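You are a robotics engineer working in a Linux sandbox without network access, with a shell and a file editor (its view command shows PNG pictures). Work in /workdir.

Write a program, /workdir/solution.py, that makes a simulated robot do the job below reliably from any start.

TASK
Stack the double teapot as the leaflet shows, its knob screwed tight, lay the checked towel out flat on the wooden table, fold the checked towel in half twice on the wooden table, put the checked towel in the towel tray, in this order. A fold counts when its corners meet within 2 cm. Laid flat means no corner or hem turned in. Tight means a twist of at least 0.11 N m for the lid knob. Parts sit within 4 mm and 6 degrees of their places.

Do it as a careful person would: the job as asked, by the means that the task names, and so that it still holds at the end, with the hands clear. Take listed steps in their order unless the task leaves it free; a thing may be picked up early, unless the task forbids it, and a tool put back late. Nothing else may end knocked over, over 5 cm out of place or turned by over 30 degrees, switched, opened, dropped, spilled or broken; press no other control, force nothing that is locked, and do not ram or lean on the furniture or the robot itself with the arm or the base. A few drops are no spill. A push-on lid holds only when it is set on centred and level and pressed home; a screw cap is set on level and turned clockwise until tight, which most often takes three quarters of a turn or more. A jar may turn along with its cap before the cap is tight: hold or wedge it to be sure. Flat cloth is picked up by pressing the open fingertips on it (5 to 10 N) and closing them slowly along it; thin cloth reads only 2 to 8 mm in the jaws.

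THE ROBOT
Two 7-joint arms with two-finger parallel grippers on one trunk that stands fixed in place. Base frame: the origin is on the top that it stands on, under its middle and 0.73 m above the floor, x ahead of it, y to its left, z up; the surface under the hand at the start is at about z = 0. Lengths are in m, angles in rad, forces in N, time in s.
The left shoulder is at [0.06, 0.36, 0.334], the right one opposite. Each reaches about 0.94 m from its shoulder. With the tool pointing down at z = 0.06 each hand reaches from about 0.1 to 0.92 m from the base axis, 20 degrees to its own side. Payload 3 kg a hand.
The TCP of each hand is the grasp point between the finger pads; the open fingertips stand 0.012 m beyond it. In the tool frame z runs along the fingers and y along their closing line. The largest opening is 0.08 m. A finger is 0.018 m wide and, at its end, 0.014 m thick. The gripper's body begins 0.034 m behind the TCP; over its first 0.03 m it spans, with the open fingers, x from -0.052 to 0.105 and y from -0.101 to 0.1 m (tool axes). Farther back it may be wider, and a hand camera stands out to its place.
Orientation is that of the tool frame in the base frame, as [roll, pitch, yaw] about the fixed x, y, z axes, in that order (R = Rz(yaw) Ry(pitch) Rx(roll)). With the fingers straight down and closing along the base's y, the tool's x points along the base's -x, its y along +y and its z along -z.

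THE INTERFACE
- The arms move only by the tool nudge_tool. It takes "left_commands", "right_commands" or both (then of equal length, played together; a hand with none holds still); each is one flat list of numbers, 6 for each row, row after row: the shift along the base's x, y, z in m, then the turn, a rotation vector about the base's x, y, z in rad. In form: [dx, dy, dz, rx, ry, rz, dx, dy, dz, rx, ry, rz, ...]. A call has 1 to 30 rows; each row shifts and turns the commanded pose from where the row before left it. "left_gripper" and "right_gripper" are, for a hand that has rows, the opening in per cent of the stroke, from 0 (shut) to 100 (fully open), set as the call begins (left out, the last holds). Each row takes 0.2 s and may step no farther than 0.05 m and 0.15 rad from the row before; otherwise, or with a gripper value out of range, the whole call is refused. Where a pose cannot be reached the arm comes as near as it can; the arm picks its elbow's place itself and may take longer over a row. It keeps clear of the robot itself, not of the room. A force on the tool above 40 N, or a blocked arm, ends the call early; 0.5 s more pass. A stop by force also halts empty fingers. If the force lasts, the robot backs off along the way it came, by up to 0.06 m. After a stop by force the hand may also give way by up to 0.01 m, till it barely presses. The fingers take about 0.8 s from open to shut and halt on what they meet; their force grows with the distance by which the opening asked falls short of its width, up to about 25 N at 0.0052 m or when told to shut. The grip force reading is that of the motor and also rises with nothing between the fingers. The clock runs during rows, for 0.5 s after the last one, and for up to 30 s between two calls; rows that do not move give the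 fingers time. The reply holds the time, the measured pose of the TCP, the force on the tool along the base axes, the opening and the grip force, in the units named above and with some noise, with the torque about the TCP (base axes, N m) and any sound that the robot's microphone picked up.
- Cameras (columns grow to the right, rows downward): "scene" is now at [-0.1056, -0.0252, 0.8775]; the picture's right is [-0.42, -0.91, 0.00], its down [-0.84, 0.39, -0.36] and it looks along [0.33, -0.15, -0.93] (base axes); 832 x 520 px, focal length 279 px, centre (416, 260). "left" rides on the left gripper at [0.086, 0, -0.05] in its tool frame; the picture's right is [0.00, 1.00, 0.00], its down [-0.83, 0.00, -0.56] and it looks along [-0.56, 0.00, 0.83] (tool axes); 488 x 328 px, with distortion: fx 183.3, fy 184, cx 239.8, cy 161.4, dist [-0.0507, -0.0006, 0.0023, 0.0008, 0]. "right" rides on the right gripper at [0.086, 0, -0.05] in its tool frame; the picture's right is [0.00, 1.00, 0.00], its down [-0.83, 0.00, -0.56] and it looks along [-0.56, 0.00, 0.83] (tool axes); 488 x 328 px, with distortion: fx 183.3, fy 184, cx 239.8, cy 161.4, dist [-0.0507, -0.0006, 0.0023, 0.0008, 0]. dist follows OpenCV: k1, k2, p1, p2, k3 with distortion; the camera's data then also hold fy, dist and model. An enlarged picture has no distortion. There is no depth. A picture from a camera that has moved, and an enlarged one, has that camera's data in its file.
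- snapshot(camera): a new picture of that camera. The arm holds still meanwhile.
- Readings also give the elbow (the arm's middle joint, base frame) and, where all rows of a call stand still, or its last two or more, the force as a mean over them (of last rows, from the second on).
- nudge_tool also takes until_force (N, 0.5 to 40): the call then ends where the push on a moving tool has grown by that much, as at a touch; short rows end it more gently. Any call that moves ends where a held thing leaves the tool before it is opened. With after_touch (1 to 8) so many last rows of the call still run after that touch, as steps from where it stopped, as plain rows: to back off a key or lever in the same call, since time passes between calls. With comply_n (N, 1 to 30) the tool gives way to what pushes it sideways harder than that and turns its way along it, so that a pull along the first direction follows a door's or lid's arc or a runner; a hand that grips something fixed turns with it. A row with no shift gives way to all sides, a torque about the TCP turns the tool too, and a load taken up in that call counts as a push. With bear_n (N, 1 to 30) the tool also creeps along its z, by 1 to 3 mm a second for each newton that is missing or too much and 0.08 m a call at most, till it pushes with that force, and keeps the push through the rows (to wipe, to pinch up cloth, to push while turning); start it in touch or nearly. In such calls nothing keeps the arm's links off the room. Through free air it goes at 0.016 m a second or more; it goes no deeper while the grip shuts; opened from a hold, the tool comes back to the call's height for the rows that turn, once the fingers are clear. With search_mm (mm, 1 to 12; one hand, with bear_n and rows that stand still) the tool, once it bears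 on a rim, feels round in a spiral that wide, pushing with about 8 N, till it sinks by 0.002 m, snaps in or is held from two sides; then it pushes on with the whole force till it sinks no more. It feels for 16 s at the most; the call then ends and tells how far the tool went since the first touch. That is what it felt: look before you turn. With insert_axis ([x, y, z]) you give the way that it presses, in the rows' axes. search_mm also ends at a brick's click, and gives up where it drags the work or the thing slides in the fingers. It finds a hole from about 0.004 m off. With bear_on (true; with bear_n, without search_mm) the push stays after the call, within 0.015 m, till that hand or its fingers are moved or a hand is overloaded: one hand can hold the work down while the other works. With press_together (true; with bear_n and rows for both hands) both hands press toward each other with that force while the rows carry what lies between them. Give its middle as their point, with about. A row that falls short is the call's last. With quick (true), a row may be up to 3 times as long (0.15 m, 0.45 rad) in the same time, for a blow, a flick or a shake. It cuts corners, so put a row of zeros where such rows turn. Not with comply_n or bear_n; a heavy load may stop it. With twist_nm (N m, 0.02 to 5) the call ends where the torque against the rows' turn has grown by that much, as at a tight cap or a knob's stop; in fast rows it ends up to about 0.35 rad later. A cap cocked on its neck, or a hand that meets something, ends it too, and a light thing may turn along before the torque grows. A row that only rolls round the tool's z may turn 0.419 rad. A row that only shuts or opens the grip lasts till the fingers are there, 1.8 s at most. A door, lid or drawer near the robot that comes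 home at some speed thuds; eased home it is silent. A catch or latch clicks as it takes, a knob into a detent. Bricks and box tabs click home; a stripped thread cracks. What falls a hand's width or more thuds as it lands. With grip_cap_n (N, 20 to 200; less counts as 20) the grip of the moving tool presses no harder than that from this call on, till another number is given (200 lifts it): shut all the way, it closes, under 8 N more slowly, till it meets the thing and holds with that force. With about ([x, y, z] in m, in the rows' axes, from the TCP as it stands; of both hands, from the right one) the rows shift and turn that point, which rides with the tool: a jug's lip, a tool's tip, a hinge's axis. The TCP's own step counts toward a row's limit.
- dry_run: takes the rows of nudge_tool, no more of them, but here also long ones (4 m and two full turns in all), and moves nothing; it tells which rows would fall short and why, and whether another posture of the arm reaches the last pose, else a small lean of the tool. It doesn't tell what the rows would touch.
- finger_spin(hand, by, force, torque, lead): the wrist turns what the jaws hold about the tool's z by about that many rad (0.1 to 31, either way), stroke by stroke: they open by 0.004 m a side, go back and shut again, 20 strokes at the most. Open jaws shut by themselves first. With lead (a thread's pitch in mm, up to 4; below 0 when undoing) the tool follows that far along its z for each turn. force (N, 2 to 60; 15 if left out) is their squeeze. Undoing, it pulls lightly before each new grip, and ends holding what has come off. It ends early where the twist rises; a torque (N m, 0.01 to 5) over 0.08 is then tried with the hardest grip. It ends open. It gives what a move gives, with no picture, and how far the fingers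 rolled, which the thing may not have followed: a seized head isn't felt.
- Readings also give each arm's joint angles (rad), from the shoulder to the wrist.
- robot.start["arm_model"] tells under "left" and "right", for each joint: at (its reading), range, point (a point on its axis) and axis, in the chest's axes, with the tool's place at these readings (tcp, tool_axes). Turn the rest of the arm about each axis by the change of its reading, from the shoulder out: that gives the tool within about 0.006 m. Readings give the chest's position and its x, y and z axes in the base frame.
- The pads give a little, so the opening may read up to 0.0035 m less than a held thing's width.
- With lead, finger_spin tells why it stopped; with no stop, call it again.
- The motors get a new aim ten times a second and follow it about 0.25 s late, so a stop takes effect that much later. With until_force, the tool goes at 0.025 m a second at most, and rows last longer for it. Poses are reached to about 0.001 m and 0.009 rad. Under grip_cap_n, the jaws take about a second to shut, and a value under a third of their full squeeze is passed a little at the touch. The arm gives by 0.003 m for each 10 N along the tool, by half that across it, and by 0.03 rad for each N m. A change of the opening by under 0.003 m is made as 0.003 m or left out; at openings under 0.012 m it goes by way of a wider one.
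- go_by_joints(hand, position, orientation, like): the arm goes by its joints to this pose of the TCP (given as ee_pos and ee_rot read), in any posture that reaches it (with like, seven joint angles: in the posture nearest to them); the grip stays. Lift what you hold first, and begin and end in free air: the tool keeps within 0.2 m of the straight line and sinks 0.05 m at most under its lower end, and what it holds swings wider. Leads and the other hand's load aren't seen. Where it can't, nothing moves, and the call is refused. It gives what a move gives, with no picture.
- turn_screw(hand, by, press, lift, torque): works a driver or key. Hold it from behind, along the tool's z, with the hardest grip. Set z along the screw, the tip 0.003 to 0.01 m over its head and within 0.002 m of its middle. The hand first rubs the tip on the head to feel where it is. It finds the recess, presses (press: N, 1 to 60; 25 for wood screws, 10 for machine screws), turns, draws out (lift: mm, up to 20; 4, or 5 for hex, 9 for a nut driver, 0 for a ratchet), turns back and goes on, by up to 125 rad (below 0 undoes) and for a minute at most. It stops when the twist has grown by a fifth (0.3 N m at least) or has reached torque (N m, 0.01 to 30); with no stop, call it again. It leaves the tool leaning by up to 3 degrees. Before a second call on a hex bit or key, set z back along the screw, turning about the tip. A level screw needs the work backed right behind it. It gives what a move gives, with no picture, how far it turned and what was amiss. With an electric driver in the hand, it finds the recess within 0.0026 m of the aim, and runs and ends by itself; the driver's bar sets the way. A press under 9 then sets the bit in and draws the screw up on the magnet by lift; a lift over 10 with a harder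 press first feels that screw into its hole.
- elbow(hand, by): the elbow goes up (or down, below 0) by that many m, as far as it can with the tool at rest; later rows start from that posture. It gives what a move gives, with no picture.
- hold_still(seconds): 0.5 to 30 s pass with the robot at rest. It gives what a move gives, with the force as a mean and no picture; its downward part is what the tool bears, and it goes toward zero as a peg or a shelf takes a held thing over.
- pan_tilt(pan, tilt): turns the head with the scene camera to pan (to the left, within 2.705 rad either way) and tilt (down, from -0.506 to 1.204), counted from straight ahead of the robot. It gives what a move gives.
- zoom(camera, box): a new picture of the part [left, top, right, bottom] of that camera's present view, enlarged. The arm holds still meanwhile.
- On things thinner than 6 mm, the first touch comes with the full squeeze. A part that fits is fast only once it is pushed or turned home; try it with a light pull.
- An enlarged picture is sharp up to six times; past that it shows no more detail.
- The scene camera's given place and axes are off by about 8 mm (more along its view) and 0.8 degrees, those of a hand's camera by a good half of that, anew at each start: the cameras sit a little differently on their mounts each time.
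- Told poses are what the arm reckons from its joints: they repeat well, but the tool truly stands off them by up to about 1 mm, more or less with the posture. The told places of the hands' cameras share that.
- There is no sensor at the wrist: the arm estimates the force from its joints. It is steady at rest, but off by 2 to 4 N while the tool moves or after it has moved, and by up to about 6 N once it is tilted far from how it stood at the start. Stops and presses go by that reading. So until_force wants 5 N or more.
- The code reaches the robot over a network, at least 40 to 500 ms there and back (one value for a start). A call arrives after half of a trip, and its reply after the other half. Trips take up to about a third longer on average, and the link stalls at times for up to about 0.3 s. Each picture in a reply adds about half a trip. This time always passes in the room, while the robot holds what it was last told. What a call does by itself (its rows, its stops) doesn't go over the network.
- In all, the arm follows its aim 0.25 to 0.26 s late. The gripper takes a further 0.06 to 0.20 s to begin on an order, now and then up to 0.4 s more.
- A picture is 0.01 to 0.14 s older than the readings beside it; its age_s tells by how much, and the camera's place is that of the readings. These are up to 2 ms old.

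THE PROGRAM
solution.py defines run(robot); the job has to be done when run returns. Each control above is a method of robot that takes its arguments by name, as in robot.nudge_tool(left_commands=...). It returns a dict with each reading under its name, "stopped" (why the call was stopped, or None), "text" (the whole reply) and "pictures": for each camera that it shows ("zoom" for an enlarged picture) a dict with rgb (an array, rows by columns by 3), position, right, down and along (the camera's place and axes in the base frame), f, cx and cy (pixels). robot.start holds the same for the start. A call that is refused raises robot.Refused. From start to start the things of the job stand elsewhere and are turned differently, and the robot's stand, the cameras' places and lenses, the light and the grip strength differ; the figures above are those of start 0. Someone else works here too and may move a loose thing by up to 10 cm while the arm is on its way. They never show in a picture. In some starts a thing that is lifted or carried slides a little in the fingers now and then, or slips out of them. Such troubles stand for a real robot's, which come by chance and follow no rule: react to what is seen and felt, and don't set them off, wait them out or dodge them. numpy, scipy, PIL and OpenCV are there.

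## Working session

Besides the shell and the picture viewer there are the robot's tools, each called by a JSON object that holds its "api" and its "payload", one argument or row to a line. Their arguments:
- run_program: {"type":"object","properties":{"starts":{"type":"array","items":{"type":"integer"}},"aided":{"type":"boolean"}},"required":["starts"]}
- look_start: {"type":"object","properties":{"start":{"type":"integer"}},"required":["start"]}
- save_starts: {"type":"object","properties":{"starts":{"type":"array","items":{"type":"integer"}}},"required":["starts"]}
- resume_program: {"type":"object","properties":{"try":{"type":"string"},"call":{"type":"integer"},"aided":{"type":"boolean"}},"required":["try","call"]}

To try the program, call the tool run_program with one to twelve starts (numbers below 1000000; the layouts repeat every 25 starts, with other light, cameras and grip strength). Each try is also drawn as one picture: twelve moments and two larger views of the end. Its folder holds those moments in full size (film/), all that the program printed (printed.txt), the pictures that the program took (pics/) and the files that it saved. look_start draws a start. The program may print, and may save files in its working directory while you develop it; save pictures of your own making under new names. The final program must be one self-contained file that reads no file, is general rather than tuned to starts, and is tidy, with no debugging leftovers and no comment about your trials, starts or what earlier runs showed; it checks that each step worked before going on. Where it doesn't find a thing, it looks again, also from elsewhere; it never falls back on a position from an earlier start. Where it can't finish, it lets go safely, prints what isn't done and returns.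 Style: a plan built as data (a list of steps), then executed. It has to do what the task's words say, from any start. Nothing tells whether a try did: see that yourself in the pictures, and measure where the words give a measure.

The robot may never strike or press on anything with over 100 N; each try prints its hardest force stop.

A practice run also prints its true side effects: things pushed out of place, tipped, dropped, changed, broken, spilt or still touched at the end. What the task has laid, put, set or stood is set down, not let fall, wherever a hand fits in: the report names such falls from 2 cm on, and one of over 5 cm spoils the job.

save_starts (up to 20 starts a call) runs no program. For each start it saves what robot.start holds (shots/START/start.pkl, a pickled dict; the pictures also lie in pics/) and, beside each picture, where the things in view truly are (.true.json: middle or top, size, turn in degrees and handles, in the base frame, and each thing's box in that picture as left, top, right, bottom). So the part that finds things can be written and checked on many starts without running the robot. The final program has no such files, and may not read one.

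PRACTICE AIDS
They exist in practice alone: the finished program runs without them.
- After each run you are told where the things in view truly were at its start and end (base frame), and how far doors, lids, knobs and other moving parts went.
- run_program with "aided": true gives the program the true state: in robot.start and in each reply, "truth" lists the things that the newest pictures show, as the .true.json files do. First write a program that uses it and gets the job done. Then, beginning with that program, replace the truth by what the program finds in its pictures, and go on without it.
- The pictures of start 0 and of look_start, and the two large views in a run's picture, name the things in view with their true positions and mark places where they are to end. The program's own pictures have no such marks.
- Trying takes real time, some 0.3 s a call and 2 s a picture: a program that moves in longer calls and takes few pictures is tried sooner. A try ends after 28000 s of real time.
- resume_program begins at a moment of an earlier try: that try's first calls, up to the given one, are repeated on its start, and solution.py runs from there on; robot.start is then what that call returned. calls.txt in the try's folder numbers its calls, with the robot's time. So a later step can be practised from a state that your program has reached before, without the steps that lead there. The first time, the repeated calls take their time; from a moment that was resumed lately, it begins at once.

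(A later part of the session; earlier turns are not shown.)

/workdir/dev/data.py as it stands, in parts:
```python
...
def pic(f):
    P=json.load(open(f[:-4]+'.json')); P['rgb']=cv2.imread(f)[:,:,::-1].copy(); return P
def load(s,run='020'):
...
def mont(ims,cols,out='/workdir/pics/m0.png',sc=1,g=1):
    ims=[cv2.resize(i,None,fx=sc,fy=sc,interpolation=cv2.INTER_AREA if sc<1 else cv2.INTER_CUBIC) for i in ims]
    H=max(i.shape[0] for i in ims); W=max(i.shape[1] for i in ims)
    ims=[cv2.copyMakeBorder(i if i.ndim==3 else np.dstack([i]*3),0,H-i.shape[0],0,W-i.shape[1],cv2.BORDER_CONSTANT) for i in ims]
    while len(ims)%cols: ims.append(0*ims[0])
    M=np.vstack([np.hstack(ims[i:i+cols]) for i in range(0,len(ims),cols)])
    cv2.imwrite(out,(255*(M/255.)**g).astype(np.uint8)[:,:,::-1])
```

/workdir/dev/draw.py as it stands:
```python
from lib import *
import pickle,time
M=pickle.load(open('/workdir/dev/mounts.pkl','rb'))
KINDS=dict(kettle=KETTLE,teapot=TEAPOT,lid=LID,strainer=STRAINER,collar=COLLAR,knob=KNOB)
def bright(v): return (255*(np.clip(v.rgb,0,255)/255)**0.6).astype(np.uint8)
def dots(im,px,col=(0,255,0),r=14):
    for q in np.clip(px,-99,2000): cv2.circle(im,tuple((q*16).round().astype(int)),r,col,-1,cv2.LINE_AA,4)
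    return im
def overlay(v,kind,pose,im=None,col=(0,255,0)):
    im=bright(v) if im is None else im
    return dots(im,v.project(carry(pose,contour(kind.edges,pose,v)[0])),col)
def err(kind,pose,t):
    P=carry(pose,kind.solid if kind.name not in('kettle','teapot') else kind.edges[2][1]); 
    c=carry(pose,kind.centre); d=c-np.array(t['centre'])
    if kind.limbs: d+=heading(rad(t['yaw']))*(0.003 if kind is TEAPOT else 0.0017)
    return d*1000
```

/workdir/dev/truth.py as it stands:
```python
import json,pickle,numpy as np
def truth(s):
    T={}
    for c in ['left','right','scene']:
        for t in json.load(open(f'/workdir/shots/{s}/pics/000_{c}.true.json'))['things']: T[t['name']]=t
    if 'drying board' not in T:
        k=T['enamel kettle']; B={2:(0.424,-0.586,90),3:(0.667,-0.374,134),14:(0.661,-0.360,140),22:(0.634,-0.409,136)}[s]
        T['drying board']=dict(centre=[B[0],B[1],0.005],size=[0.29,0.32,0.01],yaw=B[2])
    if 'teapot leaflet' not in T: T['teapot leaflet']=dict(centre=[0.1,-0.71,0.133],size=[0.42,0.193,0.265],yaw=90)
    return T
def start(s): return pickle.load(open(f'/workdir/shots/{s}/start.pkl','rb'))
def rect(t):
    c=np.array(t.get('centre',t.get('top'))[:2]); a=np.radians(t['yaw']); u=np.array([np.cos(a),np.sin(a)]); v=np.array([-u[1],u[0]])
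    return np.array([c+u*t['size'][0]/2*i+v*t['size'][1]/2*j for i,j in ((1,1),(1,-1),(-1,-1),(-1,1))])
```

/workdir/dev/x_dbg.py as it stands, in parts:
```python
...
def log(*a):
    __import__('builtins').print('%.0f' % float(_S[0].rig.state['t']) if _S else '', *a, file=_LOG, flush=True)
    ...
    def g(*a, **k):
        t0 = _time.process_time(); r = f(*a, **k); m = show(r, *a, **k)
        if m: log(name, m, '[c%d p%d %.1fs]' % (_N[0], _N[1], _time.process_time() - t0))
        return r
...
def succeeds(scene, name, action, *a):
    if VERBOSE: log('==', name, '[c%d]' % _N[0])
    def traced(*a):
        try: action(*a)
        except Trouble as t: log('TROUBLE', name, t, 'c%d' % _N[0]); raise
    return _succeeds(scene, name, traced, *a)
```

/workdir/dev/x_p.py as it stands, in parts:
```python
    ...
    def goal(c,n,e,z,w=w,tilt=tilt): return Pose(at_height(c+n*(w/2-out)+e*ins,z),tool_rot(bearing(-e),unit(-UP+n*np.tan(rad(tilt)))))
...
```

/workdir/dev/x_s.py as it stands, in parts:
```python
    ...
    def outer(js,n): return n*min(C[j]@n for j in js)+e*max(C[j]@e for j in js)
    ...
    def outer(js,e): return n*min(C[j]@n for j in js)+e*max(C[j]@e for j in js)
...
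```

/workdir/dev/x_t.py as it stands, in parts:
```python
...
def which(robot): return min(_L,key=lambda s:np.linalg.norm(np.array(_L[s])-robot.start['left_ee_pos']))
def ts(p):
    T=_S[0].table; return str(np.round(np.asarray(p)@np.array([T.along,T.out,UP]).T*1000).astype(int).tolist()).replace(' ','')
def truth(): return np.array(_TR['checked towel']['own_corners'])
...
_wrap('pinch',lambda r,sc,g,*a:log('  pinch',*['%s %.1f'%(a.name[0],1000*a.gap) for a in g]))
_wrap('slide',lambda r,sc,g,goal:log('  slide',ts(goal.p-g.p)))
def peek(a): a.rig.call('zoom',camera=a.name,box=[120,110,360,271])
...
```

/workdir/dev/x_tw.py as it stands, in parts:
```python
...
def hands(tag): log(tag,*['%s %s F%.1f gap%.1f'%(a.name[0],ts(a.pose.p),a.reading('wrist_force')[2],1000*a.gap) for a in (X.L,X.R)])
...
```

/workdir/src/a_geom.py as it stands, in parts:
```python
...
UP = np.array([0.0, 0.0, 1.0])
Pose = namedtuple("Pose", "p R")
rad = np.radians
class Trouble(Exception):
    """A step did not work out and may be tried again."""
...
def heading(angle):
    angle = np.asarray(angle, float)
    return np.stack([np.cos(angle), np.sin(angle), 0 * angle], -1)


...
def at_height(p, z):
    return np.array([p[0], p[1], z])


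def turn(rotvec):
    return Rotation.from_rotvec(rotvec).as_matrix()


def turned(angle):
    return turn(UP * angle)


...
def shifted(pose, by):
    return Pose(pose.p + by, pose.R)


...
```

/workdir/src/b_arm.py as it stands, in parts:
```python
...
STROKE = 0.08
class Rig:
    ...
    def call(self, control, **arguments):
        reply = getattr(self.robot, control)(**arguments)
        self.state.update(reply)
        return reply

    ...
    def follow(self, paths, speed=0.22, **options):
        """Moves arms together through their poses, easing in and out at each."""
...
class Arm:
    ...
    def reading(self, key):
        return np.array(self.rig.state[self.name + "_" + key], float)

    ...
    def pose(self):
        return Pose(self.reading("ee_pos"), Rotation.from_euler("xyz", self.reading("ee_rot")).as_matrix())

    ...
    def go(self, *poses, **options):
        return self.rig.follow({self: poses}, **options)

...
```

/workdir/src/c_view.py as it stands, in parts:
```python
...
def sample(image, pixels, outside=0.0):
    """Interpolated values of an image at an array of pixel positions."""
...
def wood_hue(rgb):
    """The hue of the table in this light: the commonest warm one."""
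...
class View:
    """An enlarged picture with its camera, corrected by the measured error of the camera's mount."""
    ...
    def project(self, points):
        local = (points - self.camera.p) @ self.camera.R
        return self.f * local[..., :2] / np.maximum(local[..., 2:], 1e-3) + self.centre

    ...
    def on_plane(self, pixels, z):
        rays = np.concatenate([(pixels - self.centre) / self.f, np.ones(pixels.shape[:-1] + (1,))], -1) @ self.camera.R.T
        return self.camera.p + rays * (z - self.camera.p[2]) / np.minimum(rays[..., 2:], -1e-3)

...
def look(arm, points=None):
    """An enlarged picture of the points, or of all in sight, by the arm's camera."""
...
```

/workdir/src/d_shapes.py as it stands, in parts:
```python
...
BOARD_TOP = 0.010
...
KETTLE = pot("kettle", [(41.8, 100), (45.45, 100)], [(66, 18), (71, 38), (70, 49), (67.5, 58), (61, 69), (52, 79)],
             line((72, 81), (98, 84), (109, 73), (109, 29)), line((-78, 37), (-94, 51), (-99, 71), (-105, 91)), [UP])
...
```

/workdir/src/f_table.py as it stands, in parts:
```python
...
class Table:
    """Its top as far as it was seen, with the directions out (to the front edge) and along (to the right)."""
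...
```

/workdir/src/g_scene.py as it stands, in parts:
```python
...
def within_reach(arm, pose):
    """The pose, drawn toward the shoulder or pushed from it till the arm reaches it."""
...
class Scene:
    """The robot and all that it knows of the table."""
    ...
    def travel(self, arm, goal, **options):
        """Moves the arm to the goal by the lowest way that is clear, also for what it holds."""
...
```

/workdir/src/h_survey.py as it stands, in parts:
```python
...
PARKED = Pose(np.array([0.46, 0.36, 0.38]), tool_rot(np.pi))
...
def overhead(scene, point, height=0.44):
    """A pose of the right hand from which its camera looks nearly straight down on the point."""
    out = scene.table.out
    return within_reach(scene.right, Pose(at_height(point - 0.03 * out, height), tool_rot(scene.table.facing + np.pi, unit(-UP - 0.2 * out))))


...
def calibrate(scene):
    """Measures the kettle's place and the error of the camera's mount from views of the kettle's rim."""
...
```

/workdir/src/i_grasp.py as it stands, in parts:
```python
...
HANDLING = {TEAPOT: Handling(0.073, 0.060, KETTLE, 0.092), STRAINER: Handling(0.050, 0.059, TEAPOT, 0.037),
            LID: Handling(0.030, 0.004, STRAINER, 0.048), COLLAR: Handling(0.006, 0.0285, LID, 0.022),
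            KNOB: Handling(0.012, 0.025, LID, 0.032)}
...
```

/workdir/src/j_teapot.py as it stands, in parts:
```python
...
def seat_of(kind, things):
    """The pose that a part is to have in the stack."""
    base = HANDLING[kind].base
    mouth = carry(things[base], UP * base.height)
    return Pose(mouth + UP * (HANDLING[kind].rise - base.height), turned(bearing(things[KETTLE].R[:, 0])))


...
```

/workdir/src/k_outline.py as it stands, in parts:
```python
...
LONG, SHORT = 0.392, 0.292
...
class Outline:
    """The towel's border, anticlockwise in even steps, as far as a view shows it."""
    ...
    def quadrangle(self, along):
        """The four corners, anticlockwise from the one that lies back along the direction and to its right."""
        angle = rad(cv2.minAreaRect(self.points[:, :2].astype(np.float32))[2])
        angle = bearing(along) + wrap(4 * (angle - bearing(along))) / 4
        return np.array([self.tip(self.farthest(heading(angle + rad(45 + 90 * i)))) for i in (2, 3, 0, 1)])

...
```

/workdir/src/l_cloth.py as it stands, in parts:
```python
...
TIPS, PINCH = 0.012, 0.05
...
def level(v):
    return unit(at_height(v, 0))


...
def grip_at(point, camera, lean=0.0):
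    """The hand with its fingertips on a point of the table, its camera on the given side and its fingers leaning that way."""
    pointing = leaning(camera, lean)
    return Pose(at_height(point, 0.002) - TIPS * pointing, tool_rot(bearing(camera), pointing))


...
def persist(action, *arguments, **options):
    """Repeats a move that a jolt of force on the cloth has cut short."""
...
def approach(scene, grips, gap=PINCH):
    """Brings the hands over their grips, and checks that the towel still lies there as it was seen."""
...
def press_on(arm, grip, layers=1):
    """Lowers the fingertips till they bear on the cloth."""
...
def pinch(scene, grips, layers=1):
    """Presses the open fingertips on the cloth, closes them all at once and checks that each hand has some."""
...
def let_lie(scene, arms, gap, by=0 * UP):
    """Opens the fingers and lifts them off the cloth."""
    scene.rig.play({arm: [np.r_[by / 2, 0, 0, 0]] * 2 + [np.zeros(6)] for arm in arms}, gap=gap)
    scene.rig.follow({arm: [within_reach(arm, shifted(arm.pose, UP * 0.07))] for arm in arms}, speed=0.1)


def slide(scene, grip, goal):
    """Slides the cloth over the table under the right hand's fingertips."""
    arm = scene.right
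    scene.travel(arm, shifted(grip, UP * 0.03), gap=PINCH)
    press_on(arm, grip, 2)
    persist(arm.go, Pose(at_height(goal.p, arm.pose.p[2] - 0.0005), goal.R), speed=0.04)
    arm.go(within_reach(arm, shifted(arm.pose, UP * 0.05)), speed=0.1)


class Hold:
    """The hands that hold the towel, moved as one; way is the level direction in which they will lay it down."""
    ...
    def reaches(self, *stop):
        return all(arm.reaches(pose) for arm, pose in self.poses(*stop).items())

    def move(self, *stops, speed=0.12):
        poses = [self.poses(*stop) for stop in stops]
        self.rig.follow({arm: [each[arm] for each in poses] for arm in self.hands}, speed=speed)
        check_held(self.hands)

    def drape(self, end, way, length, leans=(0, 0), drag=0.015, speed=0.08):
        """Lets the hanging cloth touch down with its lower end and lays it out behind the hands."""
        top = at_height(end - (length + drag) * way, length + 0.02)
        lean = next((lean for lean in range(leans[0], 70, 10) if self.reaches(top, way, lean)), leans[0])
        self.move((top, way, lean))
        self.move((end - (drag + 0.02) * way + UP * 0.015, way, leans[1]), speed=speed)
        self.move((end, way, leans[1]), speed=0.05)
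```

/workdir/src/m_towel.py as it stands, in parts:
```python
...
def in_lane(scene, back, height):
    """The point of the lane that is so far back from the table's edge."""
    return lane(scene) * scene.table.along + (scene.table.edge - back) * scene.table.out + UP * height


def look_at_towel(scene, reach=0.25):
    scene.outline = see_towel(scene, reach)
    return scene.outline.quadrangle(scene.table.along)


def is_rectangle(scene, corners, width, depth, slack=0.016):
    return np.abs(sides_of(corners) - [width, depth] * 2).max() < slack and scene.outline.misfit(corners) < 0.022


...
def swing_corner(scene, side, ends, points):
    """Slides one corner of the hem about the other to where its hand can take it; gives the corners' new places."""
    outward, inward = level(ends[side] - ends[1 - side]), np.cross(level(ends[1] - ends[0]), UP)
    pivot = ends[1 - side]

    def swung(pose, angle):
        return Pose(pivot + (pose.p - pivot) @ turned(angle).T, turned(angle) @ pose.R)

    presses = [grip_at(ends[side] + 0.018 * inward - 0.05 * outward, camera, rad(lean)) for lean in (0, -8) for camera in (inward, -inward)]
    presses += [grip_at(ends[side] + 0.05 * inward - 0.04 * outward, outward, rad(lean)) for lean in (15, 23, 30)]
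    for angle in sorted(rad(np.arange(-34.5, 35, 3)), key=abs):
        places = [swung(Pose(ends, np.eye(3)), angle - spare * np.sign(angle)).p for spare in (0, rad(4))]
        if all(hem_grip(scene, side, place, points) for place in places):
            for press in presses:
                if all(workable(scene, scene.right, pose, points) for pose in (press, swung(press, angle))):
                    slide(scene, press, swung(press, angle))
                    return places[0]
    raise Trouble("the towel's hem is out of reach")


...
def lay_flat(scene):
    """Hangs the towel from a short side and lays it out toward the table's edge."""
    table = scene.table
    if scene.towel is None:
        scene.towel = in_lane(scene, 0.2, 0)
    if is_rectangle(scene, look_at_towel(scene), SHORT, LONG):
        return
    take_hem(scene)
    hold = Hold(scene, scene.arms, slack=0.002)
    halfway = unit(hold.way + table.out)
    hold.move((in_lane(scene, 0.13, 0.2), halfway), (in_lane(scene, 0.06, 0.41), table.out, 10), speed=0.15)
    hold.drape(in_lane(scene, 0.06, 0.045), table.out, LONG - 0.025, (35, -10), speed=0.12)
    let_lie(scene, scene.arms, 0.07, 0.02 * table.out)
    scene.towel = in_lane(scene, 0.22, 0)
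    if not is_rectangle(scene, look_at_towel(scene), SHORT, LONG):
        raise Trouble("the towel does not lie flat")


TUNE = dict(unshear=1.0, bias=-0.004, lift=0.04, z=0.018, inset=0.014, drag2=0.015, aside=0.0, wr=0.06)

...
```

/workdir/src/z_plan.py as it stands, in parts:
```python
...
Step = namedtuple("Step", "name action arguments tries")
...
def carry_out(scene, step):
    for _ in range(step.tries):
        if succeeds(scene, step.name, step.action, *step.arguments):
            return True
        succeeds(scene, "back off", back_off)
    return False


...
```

```bash
cd /workdir && cat > dev/gen.py <<'E'
"""writes dev/x_state.py: true layouts and the mounts measured in earlier runs"""
import glob,json,re,sys,os; sys.path.insert(0,'/workdir/dev')
from truth import truth,start
W={}
for n in range(25):
    T=truth(n); t=T['towel tray']; k=T['enamel kettle']; b=T['drying board']; l=T['teapot leaflet']; w=T['wooden table']
    W[n]=dict(table=w['top'][:2]+[w['yaw']],tray=t.get('top',t.get('centre'))[:2]+[t['yaw']],kettle=k['centre'][:2]+[k['yaw']],board=b['centre'][:2]+[b['yaw']],leaflet=l['centre'][:2]+[l['yaw']])
M={}
for f in sorted(glob.glob('/workdir/runs/*/mount.json')): M[int(re.search(r'start(\d+)',f)[1])]=json.load(open(f))
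open('/workdir/dev/x_state.py','w').write('\n_W=%r\n_M=%r\n'%(W,M))
E
cat > mx <<'E'
#!/bin/bash
cd /workdir; python dev/gen.py; ./mk dev/x_dbg.py dev/x_state.py dev/x_t.py "$@" dev/x_e.py
E
cat >> dev/x_t.py <<'E'
def fake_scene(robot,n=None):
    """scene from the truth of start n (< 25); calibrates the camera unless an earlier run did"""
    n=which(robot) if n is None else n; w=_W[n]; sc=Scene(robot); sc.n=n; P=lambda k,z=0,a=0:Pose(at_height(w[k],z),turned(rad(w[k][2]+a)))
    tb=sc.table=Table.__new__(Table); f=rad(w['table'][2]-90); tb.facing=f; tb.out,tb.along=heading(f),heading(f-np.pi/2); tb.edge=P('table').p@tb.out+0.395
    sc.board=P('board',0,-90); l=P('leaflet',0,-90); sc.leaflet=shifted(l,l.R@[0.0965,0,0]); sc.tray=P('tray'); k=P('kettle',BOARD_TOP); sc.things[KETTLE]=shifted(k,0.0017*k.R[:,0])
    if n in _M: sc.right.mount,sc.right.wood=np.array(_M[n][0]),np.array(_M[n][1])
    else:
        sc.travel(sc.left,PARKED,gap=STROKE); sc.travel(sc.right,overhead(sc,in_lane(sc,0.25,0)),gap=STROKE); look(sc.right); calibrate(sc)
        __import__('json').dump([sc.right.mount.tolist(),sc.right.wood.tolist()],open('mount.json','w'))
        sc.right.go(within_reach(sc.right,Pose(at_height(sc.right.pose.p,0.3),sc.right.pose.R)))
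    for kind in HANDLING: sc.things[kind]=seat_of(kind,sc.things)
    sc.towel=in_lane(sc,0.2,0); return sc
E
python - <<'E'
import re
p='/workdir/src/l_cloth.py'; s=open(p).read()
a=s.index('    def drape(')
s=s[:a]+'''    def drape(self, end, way, length, leans=(0, 0), drag=0.015, speed=0.08):
        """Lets the hanging cloth touch down, drags its lower end so that it trails, and lays it out behind the hands."""
        top = at_height(end - (length + drag) * way, length + 0.02)
        lean = next((lean for lean in range(leans[0], 70, 10) if self.reaches(top, way, lean)), leans[0])
        self.move((top, way, lean))
        self.move((top + (drag + 0.03) * way - 0.05 * UP, way, lean), (end - 0.02 * way + UP * 0.015, way, leans[1]), speed=speed)
        self.move((end, way, leans[1]), speed=0.05)


'''
s=s.replace('''def slide(scene, grip, goal):
    """Slides the cloth over the table under the right hand's fingertips."""
    arm = scene.right
    scene.travel(arm, shifted(grip, UP * 0.03), gap=PINCH)
    press_on(arm, grip, 2)
    persist(arm.go, Pose(at_height(goal.p, arm.pose.p[2] - 0.0005), goal.R), speed=0.04)
    arm.go(within_reach(arm, shifted(arm.pose, UP * 0.05)), speed=0.1)
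''','''def slide(scene, arm, grip, goal, gap=PINCH):
    """Slides the uppermost cloth under the fingertips."""
    scene.travel(arm, shifted(grip, UP * 0.03), gap=gap)
    press_on(arm, grip, 2)
    persist(arm.go, Pose(at_height(goal.p, arm.pose.p[2] - 0.0005), goal.R), speed=0.04)
    arm.go(within_reach(arm, shifted(arm.pose, UP * 0.04)), speed=0.1)
''')
open(p,'w').write(s)
p='/workdir/src/m_towel.py'; s=open(p).read()
s=s.replace('slide(scene, press, swung','slide(scene, scene.right, press, swung')
a=s.index('TUNE = dict')
s=s[:a]+'''TUNE = dict(skew=0.002, bias=-0.003, drag1=0.04, back=0.025, inset=0.014, drag2=0.06, lean2=25, wl=0.05, wr=0.05, way=1, slack2=0.0)


def fold_once(scene):
    """Lifts the flat towel by the middles of its long sides and lays it down doubled."""
    table, arms = scene.table, scene.arms
    corners = scene.outline.quadrangle(table.along)
    lengthwise = level(corners[2] + corners[3] - corners[0] - corners[1])
    ends = (corners[:2] + corners[[3, 2]]) / 2 + np.outer([TUNE["bias"] + TUNE["skew"], TUNE["bias"] - TUNE["skew"]], lengthwise)
    across = level(ends[1] - ends[0])
    grips = {arm: grip_at(end + side * 0.014 * across, -across) for arm, end, side in zip(arms, ends, (1, -1))}
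    approach(scene, grips)
    pinch(scene, grips)
    hold = Hold(scene, arms)
    hold.move((at_height(hold.middle, 0.22), hold.way), speed=0.1)
    hold.drape(in_lane(scene, 0.05, 0.025), table.out, LONG / 2, (20, 0), TUNE["drag1"])
    let_lie(scene, arms, PINCH)
    scene.towel = in_lane(scene, 0.13, 0)
    if not is_rectangle(scene, look_at_towel(scene, 0.19), SHORT + 0.01, LONG / 2, 0.02):
        raise Trouble("the first fold is not neat")


def fold_twice(scene):
    """Bares the lower hem of the doubled towel, lifts the towel by its middle line and lays it down in four."""
    table, arms = scene.table, scene.arms
    corners = scene.outline.quadrangle(table.along)
    hem, crease = corners[:2].mean(0), corners[2:].mean(0)
    outward = level(crease - hem)
    press = grip_at(hem + 0.03 * outward, -outward, rad(-12))
    slide(scene, scene.right, press, shifted(press, TUNE["back"] * outward), TUNE["wr"])
    peek(scene.right)
    grips = {scene.left: grip_at(crease - 0.025 * outward, outward, rad(-12)), scene.right: grip_at(hem + TUNE["inset"] * outward, -outward, rad(-12))}
    approach(scene, grips, TUNE["wr"])
    pinch(scene, grips, 3)
    peek(scene.right)
    scene.rig.follow({arm: [Pose(at_height(grips[arm].p, 0.07), arm.pose.R)] for arm in arms}, speed=0.06)
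    hold = Hold(scene, arms, slack=TUNE["slack2"])
    hold.move((at_height(hold.middle, 0.18), hold.way), speed=0.08)
    peek(scene.right)
    end = at_height(hold.middle + 0.075 * hold.way, 0.028)
    hold.drape(end, hold.way, SHORT / 2, (TUNE["lean2"], 0), TUNE["drag2"], speed=0.06)
    let_lie(scene, arms, PINCH)
    scene.towel = at_height(end - 0.07 * hold.way, 0)
    if not is_rectangle(scene, look_at_towel(scene, 0.14), 0.15, 0.2, 0.02):
        raise Trouble("the second fold is not neat")


def peek(arm):
    pass


'''
s=s.replace('hold.drape(in_lane(scene, 0.06, 0.045), table.out, LONG - 0.025, (35, -10), speed=0.12)','hold.drape(in_lane(scene, 0.055, 0.045), table.out, LONG - 0.015, (35, -10), speed=0.12)')
open(p,'w').write(s)
p='/workdir/dev/x_t.py'; s=open(p).read()
s=s.replace("lambda r,sc,g,goal:log('  slide',ts(goal.p-g.p))","lambda r,sc,a,g,goal,*k:log('  slide',ts(goal.p-g.p),'checked towel' in _TR and len(sc.outline.points)<520 and 0 or '')")
open(p,'w').write(s)
E
cat > dev/x_e.py <<'E'
def run(robot):
    sc=fake_scene(robot)
    if not carry_out(sc,Step('lay',lay_flat,(),2)) and sc.outline.area<0.11: return
    if not succeeds(sc,'fold1',fold_once) and not 0.045<sc.outline.area<0.065: return
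    succeeds(sc,'fold2',fold_twice)
E
./mx && echo ok
```

```text
ok
```

{"api": "run_program", "payload": {
  "starts": [0,9,17,19,22],
  "aided": true
}}

```text
start 0: the program ran to its end; ended at 126 s after 59 calls; force stops 0; side effects: none; picture: runs/044_start0/film.png
truly, at the start (base frame, m): enamel kettle middle [0.559, -0.315, 0.06], turned 45.0 degrees; enamel teapot middle [0.643, -0.446, 0.05], turned 45.0 degrees; tea strainer middle [0.757, -0.478, 0.028], turned 127.0 degrees; teapot lid middle [0.852, -0.378, 0.02], turned 0.0 degrees; knob collar middle [0.612, -0.112, 0.004], turned 166.0 degrees; lid knob middle [0.751, -0.333, 0.02], turned -158.0 degrees; checked towel middle [0.356, -0.076, 0.01], its own corners [[0.54, -0.034, 0.001], [0.321, 0.109, 0.019], [0.355, -0.083, 0.014], [0.387, -0.279, 0.002]], 59% lying open; wooden table top [0.265, -0.251, 0.0], turned 135.0 degrees; towel tray top [0.182, 0.142, 0.004], turned 123.0 degrees; teapot leaflet middle [0.471, -0.629, 0.133], turned 139.0 degrees; drying board middle [0.622, -0.339, 0.005], turned 135.0 degrees
truly, at the end (base frame, m): enamel kettle middle [0.559, -0.315, 0.06], turned 45.0 degrees; enamel teapot middle [0.643, -0.446, 0.05], turned 45.0 degrees; tea strainer middle [0.757, -0.478, 0.028], turned 127.0 degrees; teapot lid middle [0.852, -0.378, 0.02], turned 0.0 degrees; knob collar middle [0.612, -0.112, 0.004], turned 166.0 degrees; lid knob middle [0.751, -0.333, 0.02], turned -158.0 degrees; checked towel middle [0.436, -0.036, 0.002], its own corners [[0.249, 0.014, 0.005], [0.275, -0.01, 0.007], [0.493, -0.2, 0.001], [0.451, -0.196, 0.014]], 54% lying open; wooden table top [0.265, -0.251, 0.0], turned 135.0 degrees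; towel tray top [0.182, 0.142, 0.004], turned 123.0 degrees; towel tray middle [0.182, 0.142, 0.015], turned 123.0 degrees; drying board middle [0.622, -0.339, 0.005], turned 135.0 degrees

start 9: the program ran to its end; ended at 180 s after 81 calls; force stops 0; side effects: none; picture: runs/044_start9/film.png
truly, at the start (base frame, m): enamel kettle middle [0.523, -0.28, 0.06], turned 45.0 degrees; enamel teapot middle [0.608, -0.411, 0.05], turned 45.0 degrees; tea strainer middle [0.743, -0.435, 0.028], turned 123.0 degrees; teapot lid middle [0.653, -0.172, 0.03], turned -129.0 degrees; knob collar middle [0.801, -0.359, 0.004], turned 76.0 degrees; lid knob middle [0.719, -0.314, 0.02], turned 67.0 degrees; checked towel middle [0.354, -0.063, 0.01], its own corners [[0.539, -0.028, 0.001], [0.317, 0.134, 0.001], [0.353, -0.07, 0.013], [0.375, -0.267, 0.002]], 59% lying open; wooden table top [0.23, -0.216, 0.0], turned 135.0 degrees; towel tray top [0.164, 0.176, 0.004], turned 123.0 degrees; teapot leaflet middle [0.409, -0.563, 0.133], turned 140.0 degrees; drying board middle [0.587, -0.304, 0.005], turned 135.0 degrees
truly, at the end (base frame, m): enamel kettle middle [0.523, -0.28, 0.06], turned 45.0 degrees; enamel teapot middle [0.608, -0.411, 0.05], turned 45.0 degrees; tea strainer middle [0.743, -0.435, 0.028], turned 123.0 degrees; teapot lid middle [0.653, -0.172, 0.03], turned -129.0 degrees; knob collar middle [0.801, -0.359, 0.004], turned 76.0 degrees; lid knob middle [0.719, -0.314, 0.02], turned 67.0 degrees; checked towel middle [0.411, 0.001, 0.002], its own corners [[0.225, 0.046, 0.005], [0.246, 0.025, 0.006], [0.462, -0.168, 0.001], [0.438, -0.154, 0.008]], 53% lying open; wooden table top [0.23, -0.216, 0.0],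 turned 135.0 degrees; towel tray top [0.164, 0.176, 0.004], turned 123.0 degrees; towel tray middle [0.164, 0.176, 0.015], turned 123.0 degrees; drying board middle [0.587, -0.304, 0.005], turned 135.0 degrees

start 17: the program ran to its end; ended at 130 s after 60 calls; force stops 1, the hardest at 40 N; side effects: none; picture: runs/044_start17/film.png
truly, at the start (base frame, m): enamel kettle middle [0.559, -0.315, 0.06], turned 45.0 degrees; enamel teapot middle [0.643, -0.446, 0.05], turned 45.0 degrees; tea strainer middle [0.81, -0.436, 0.028], turned 46.0 degrees; teapot lid middle [0.711, -0.206, 0.03], turned -113.0 degrees; knob collar middle [0.843, -0.371, 0.004], turned -67.0 degrees; lid knob middle [0.615, -0.077, 0.01], turned 43.0 degrees; checked towel middle [0.365, -0.117, 0.01], its own corners [[0.553, -0.107, 0.001], [0.354, 0.083, 0.001], [0.363, -0.124, 0.013], [0.361, -0.322, 0.002]], 59% lying open; wooden table top [0.265, -0.251, 0.0], turned 135.0 degrees; towel tray top [0.168, 0.143, 0.004], turned 126.0 degrees; teapot leaflet middle [0.456, -0.652, 0.133], turned 125.0 degrees; drying board middle [0.622, -0.339, 0.005], turned 135.0 degrees
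truly, at the end (base frame, m): enamel kettle middle [0.559, -0.315, 0.06], turned 45.0 degrees; enamel teapot middle [0.643, -0.446, 0.05], turned 45.0 degrees; tea strainer middle [0.81, -0.436, 0.028], turned 46.0 degrees; teapot lid middle [0.711, -0.206, 0.03], turned -113.0 degrees; knob collar middle [0.843, -0.371, 0.004], turned -67.0 degrees; lid knob middle [0.616, -0.076, 0.01], turned 46.0 degrees; checked towel middle [0.44, -0.037, 0.002], its own corners [[0.262, 0.01, 0.004], [0.273, 0.001, 0.006], [0.473, -0.209, 0.001], [0.468, -0.197, 0.003]], 51% lying open; wooden table top [0.265, -0.251, 0.0], turned 135.0 degrees; towel tray top [0.168, 0.143, 0.004], turned 126.0 degrees; towel tray middle [0.168, 0.143, 0.015], turned 126.0 degrees; drying board middle [0.622, -0.339, 0.005], turned 135.0 degrees

start 19: the program ran to its end; ended at 134 s after 60 calls; force stops 1, the hardest at 40 N; side effects: none; picture: runs/044_start19/film.png
truly, at the start (base frame, m): enamel kettle middle [0.598, -0.35, 0.06], turned 46.0 degrees; enamel teapot middle [0.751, -0.515, 0.047], turned -179.0 degrees; tea strainer middle [0.875, -0.355, 0.038], turned -76.0 degrees; teapot lid middle [0.755, -0.302, 0.03], turned 136.0 degrees; knob collar middle [0.527, -0.145, 0.004], turned 67.0 degrees; lid knob middle [0.586, -0.122, 0.01], turned 48.0 degrees; checked towel middle [0.331, -0.089, 0.01], its own corners [[0.519, -0.092, 0.001], [0.334, 0.111, 0.001], [0.328, -0.097, 0.013], [0.313, -0.294, 0.002]], 59% lying open; wooden table top [0.265, -0.251, 0.0], turned 135.0 degrees; towel tray top [0.151, 0.179, 0.004], turned 141.0 degrees; drying board middle [0.663, -0.372, 0.005], turned 136.0 degrees; teapot leaflet middle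 [0.48, -0.653, 0.133], turned 128.0 degrees
truly, at the end (base frame, m): enamel kettle middle [0.598, -0.35, 0.06], turned 46.0 degrees; enamel teapot middle [0.751, -0.515, 0.047], turned -179.0 degrees; tea strainer middle [0.875, -0.355, 0.038], turned -76.0 degrees; teapot lid middle [0.755, -0.302, 0.03], turned 136.0 degrees; knob collar middle [0.527, -0.145, 0.004], turned 67.0 degrees; lid knob middle [0.597, -0.126, 0.01], turned 36.0 degrees; checked towel middle [0.444, -0.046, 0.003], its own corners [[0.259, 0.005, 0.006], [0.283, -0.02, 0.007], [0.501, -0.211, 0.001], [0.461, -0.207, 0.012]], 53% lying open; wooden table top [0.265, -0.251, 0.0], turned 135.0 degrees; towel tray top [0.151, 0.179, 0.004], turned 141.0 degrees; towel tray middle [0.151, 0.179, 0.015], turned 141.0 degrees; drying board middle [0.663, -0.372, 0.005], turned 136.0 degrees

start 22: the program ran to its end; ended at 126 s after 60 calls; force stops 1, the hardest at 40 N; side effects: none; picture: runs/044_start22/film.png
truly, at the start (base frame, m): enamel kettle middle [0.57, -0.386, 0.06], turned 46.0 degrees; enamel teapot middle [0.658, -0.515, 0.05], turned 46.0 degrees; tea strainer middle [0.864, -0.374, 0.028], turned 30.0 degrees; teapot lid middle [0.727, -0.338, 0.03], turned 136.0 degrees; knob collar middle [0.816, -0.602, 0.004], turned 1.0 degrees; lid knob middle [0.605, -0.183, 0.01], turned 104.0 degrees; checked towel middle [0.352, -0.211, 0.01], its own corners [[0.537, -0.18, 0.001], [0.318, -0.013, 0.001], [0.351, -0.219, 0.013], [0.37, -0.415, 0.002]], 60% lying open; wooden table top [0.265, -0.322, 0.0], turned 135.0 degrees; towel tray top [0.175, 0.12, 0.004], turned 137.0 degrees; teapot leaflet middle [0.481, -0.71, 0.133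], turned 143.0 degrees
truly, at the end (base frame, m): enamel kettle middle [0.57, -0.386, 0.06], turned 46.0 degrees; enamel teapot middle [0.658, -0.515, 0.05], turned 46.0 degrees; tea strainer middle [0.864, -0.374, 0.028], turned 30.0 degrees; teapot lid middle [0.727, -0.338, 0.03], turned 136.0 degrees; knob collar middle [0.816, -0.602, 0.004], turned 1.0 degrees; lid knob middle [0.605, -0.183, 0.01], turned 104.0 degrees; checked towel middle [0.429, -0.101, 0.003], its own corners [[0.24, -0.055, 0.007], [0.269, -0.078, 0.006], [0.489, -0.265, 0.001], [0.446, -0.262, 0.013]], 52% lying open; wooden table top [0.265, -0.322, 0.0], turned 135.0 degrees; towel tray top [0.175, 0.12, 0.004], turned 137.0 degrees; towel tray middle [0.175, 0.12, 0.015], turned 137.0 degrees; drying board middle [0.635, -0.409, 0.005], turned 136.0 degrees
```

```bash
cd /workdir && ./lg 044 130 | grep -v "call "; for s in 0 17; do ls runs/044_start$s/pics | grep png | tail -8 | tr '\n' ' '; echo; done
```

```text
-- 044_start0
47   pinch l 2.8 r 3.2
71   see 0.1128 [293 385 300 388] mis 13 c33 open 1.0 top 0.016 z [1 4]
92   pinch l 3.2 r 2.8
112   see 0.0604 [327 170 304 201] mis 34 c51 F1 [-35,0,-2] [-33,-27,13] hem [1,11,-7]
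112 TROUBLE fold1 the first fold is not neat c51
120   slide [2,25,0] 
126 TROUBLE fold2 the towel is no longer where it was c59
-- 044_start17
47   pinch l 2.4 r 2.6
73   see 0.1143 [291 397 304 389] mis 16 c34 open 1.0 top 0.009 z [1 1]
94   pinch l 2.9 r 2.9
115   see 0.0603 [307 226 310 197] mis 22 c52 F1 [-13,-1,-3] [-12,6,1] hem [1,-2,-3]
115 TROUBLE fold1 the first fold is not neat c52
124   slide [1,25,0] 
130 TROUBLE fold2 the towel is no longer where it was c60
-- 044_start19
51   pinch l 3.0 r 2.6
76   see 0.1143 [292 388 303 392] mis 15 c34 open 0.99 top 0.02 z [1 2]
98   pinch l 2.9 r 2.7
119   see 0.0611 [327 172 297 201] mis 33 c52 F1 [-35,1,-2] [-31,-25,11] hem [0,13,-6]
119 TROUBLE fold1 the first fold is not neat c52
128   slide [1,25,0] 
134 TROUBLE fold2 the towel is no longer where it was c60
-- 044_start22
46   pinch l 2.4 r 3.0
71   see 0.1142 [290 388 298 392] mis 13 c34 open 1.0 top 0.012 z [1 1]
92   pinch l 3.0 r 2.7
112   see 0.0615 [328 173 304 203] mis 33 c52 F1 [-36,-2,0] [-32,-29,12] hem [1,11,-7]
112 TROUBLE fold1 the first fold is not neat c52
120   slide [1,25,0] 
126 TROUBLE fold2 the towel is no longer where it was c60
-- 044_start9
38   slide [-43,0,0] 
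60 TROUBLE lay the fingers met something above the towel c30
95   pinch l 2.5 r 2.8
121   see 0.1153 [293 391 301 394] mis 15 c55 open 0.99 top 0.01 z [1 1]
144   pinch l 2.8 r 2.8
165   see 0.0603 [322 179 297 202] mis 11 c73 F1 [-30,1,-2] [-26,-5,6] hem [1,4,-4]
174   slide [0,25,0] 
180 TROUBLE fold2 the towel is no longer where it was c81
014_zoom.png 019_zoom.png 023_zoom.png 043_zoom.png 047_zoom.png 067_zoom.png 074_zoom.png 077_zoom.png 
014_zoom.png 019_zoom.png 023_zoom.png 043_zoom.png 047_zoom.png 067_zoom.png 073_zoom.png 077_zoom.png 
```

```bash
cd /workdir && dev/mp 4 0.6 044 0:43,67,74,77 17:43,67,73,77 22:43,67 19:43,67
```

```text
ls: cannot access '/workdir/runs/044_start22/pics/043_*.png': No such file or directory
ls: cannot access '/workdir/runs/044_start22/pics/067_*.png': No such file or directory
ls: cannot access '/workdir/runs/044_start19/pics/043_*.png': No such file or directory
ls: cannot access '/workdir/runs/044_start19/pics/067_*.png': No such file or directory
```

View /workdir/pics/m0.png

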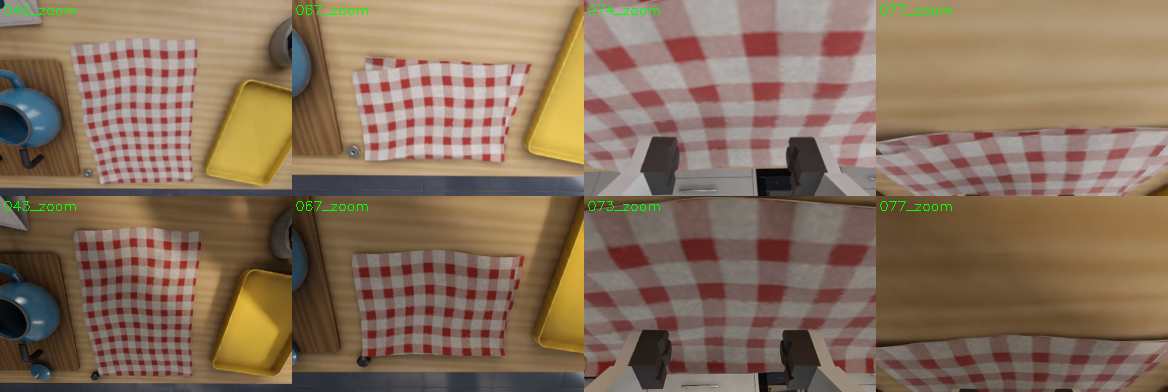

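```bash
cd /workdir && cat dev/lib.py dev/t_flat.py; cat runs/044_start0/pics/043_zoom.json | head -c 700; ls runs/044_start0/pics/043*; ls runs/044_start{19,22,9}/pics/*zoom.png | tr '\n' ' ' | sed 's#runs/044_##g; s#/pics/#:#g; s#_zoom.png##g'
```

```text
import glob,sys
sys.path[:0]=['/workdir/dev']
for _f in sorted(glob.glob('/workdir/src/[a-y]_*.py')): exec(compile(open(_f).read(),_f,'exec'),globals())
from data import load,mont,pic
np.set_printoptions(precision=4,suppress=True,linewidth=170)
from draw import *
import re
ims=[]
for s in (1,3,7,17,21):
    f=f'/workdir/runs/036_start{s}/pics/028_zoom.png'
    fs=[f for f in sorted(glob.glob(f'/workdir/runs/036_start{s}/pics/*zoom.png')) if pic(f)['rgb'].shape[1]==488]
    v=View(pic(fs[0]),np.zeros(6),np.array([0.24,-0.4])); S,T=heading(rad(45)),heading(rad(-45))
    C=np.array(eval(re.search(r'flat (\[\[.*?\]\])',open(f'/workdir/runs/036_start{s}/log.txt').read()).group(1)))/1000; m=C.mean(0)
    t,sv=np.meshgrid(np.arange(-0.18,0.18,0.001),np.arange(0.22,-0.22,-0.001)); P=(m[0]+t)[...,None]*T+(m[1]+sv)[...,None]*S
    im=sample(v.rgb,v.project(P)); ims.append((255*np.clip(im/np.percentile(im,99.5),0,1)).astype(np.uint8))
mont(ims[:4],4,sc=0.85)
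{"position": [0.2901, -0.1781, 0.4314], "right": [-0.7092, 0.705, 0.0021], "down": [0.6487, 0.6514, 0.3935], "along": [0.276, 0.2805, -0.9194], "f": 264.7, "cx": 243.6, "cy": 244.2, "age_s": 0.038}runs/044_start0/pics/043_zoom.json
runs/044_start0/pics/043_zoom.png
start19:004 start19:006 start19:009 start19:011 start19:014 start19:019 start19:023 start19:044 start19:048 start19:068 start19:074 start19:078 start22:004 start22:006 start22:009 start22:011 start22:014 start22:019 start22:023 start22:044 start22:048 start22:068 start22:074 start22:078 start9:004 start9:006 start9:009 start9:011 start9:014 start9:019 start9:028 start9:032 start9:047 start9:051 start9:072 start9:076 start9:095 start9:101 start9:104 
```

```bash
cd /workdir && cat > dev/rect.py <<'E'
from lib import *
import json,os
def view_of(run,s,n):
    f=f'/workdir/runs/{run}_start{s}/pics/{n:03d}_zoom.png'; ms=sorted(glob.glob(f'/workdir/runs/*_start{s}/mount.json')); P=pic(f)
    m=json.load(open(ms[-1])) if ms else (np.zeros(6),wood_hue(P['rgb']))
    return View(P,np.array(m[0]),np.array(m[1]))
def frame(s): return (heading(0.0),heading(-np.pi/2)) if s%25 in (2,10,16,24) else (heading(rad(45)),heading(rad(-45)))
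def outline_of(v,reach=0.35):
    return Outline(v,v.on_plane(np.array([244.,164.]),0),reach)
def rectified(v,s,mid,w=0.18,h=0.22,cell=0.001,marks=()):
    S,T=frame(s); t,sv=np.meshgrid(np.arange(-w,w,cell),np.arange(h,-h,-cell)); P=at_height(mid,0.003)+t[...,None]*T+sv[...,None]*S
    im=sample(v.rgb,v.project(P)); im=(255*np.clip(im/np.percentile(im,99.5),0,1)).astype(np.uint8).copy()
    for pts,col in marks:
        for p in np.reshape(pts,(-1,3)): cv2.circle(im,(int(((p-mid)@T+w)/cell),int((h-(p-mid)@S)/cell)),2,col,-1)
    return im
if __name__=='__main__':
    ims=[]
    for a in sys.argv[3:]:
        r,s,n=a.split(':'); v=view_of(r,int(s),int(n)); o=outline_of(v); ims.append(rectified(v,int(s),o.middle,float(sys.argv[1]),float(sys.argv[2]),marks=[(o.quadrangle(frame(int(s))[1]),(0,255,0))]))
    mont(ims,4,sc=0.85)
E
cd dev && python rect.py 0.18 0.22 044:0:43 044:17:43 044:22:44 044:19:44; grep -n "def mont" -A8 data.py
```

```text
15:def mont(ims,cols,out='/workdir/pics/m0.png',sc=1,g=1):
16-    ims=[cv2.resize(i,None,fx=sc,fy=sc,interpolation=cv2.INTER_AREA if sc<1 else cv2.INTER_CUBIC) for i in ims]
17-    H=max(i.shape[0] for i in ims); W=max(i.shape[1] for i in ims)
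18-    ims=[cv2.copyMakeBorder(i if i.ndim==3 else np.dstack([i]*3),0,H-i.shape[0],0,W-i.shape[1],cv2.BORDER_CONSTANT) for i in ims]
19-    while len(ims)%cols: ims.append(0*ims[0])
20-    M=np.vstack([np.hstack(ims[i:i+cols]) for i in range(0,len(ims),cols)])
21-    cv2.imwrite(out,(255*(M/255.)**g).astype(np.uint8)[:,:,::-1])
```

View /workdir/pics/m0.png

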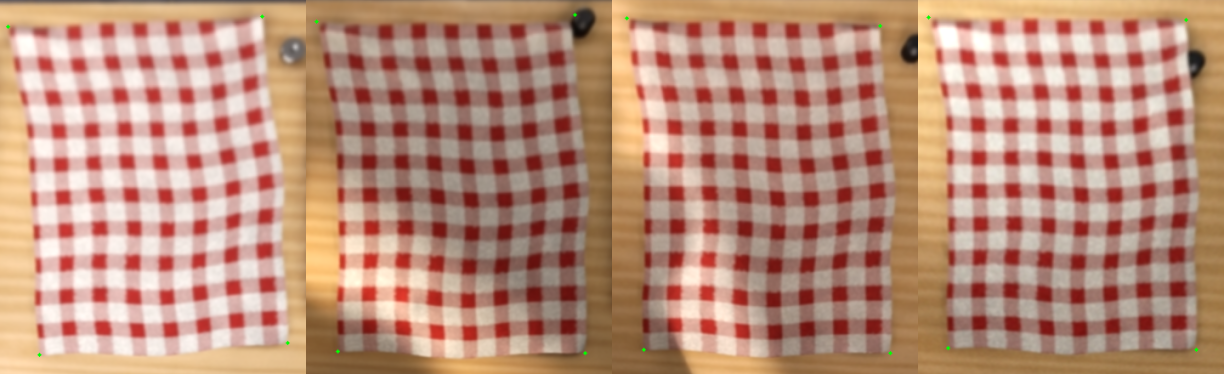

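```bash
cd /workdir && cat > dev/x_e.py <<'E'
def tiny(sc): sc.rig.call('zoom',camera='scene',box=[200,60,640,335]); return truth()
def run(robot):
    sc=fake_scene(robot); T=sc.table; arms=sc.arms
    if not carry_out(sc,Step('lay',lay_flat,(),2)) and sc.outline.area<0.11: return
    for k,(tilt,deep) in enumerate([(0,1),(-1.5,1),(1.5,1),(-0.7,1),(0.7,1),(0,2.5),(-0.7,2.5),(0.7,2.5),(0,0)]):
        C=tiny(sc); ends=np.array([C[0]+C[1],C[2]+C[3]])/2; across=level(ends[1]-ends[0]); n=np.cross(UP,across)
        grips={a:grip_at(e+s*0.016*across,-across) for a,e,s in zip(arms,ends,(1,-1))}
        grips={a:Pose(g.p,turn(-across*rad(tilt))@g.R) for a,g in grips.items()}
        if k==0:
            for a in arms[::-1]: sc.travel(a,shifted(grips[a],UP*0.05),gap=PINCH)
        sc.rig.follow({a:[shifted(g,UP*0.015)] for a,g in grips.items()},gap=PINCH); t0={a:a.reading('torque') for a in arms}
        for a,g in grips.items(): press_on(a,g)
        persist(sc.rig.play,{a:[np.r_[-UP*0.001*deep,0,0,0]]+[np.zeros(6)]*3 for a in arms})
        m={a:'F%.0f tq%.2f tilt%.1f z%.1f'%(a.reading('wrist_force')[2],(a.reading('torque')-t0[a])@across,-np.degrees(a.pose.R[:,2]@n),1000*a.pose.p[2]) for a in arms}
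        persist(sc.rig.play,{a:[np.zeros(6)] for a in arms},gap=0.012); D=1000*(tiny(sc)-C)@n
        log('tilt',tilt,'deep',deep,'L',m[arms[0]],D[[0,1]].round().astype(int),'| R',m[arms[1]],D[[3,2]].round().astype(int))
        persist(sc.rig.play,{a:[np.zeros(6)]*2 for a in arms},gap=0.054)
        sc.rig.follow({a:[shifted(a.pose,UP*0.03)] for a in arms})
E
./mx
```

```text
(no output)
```

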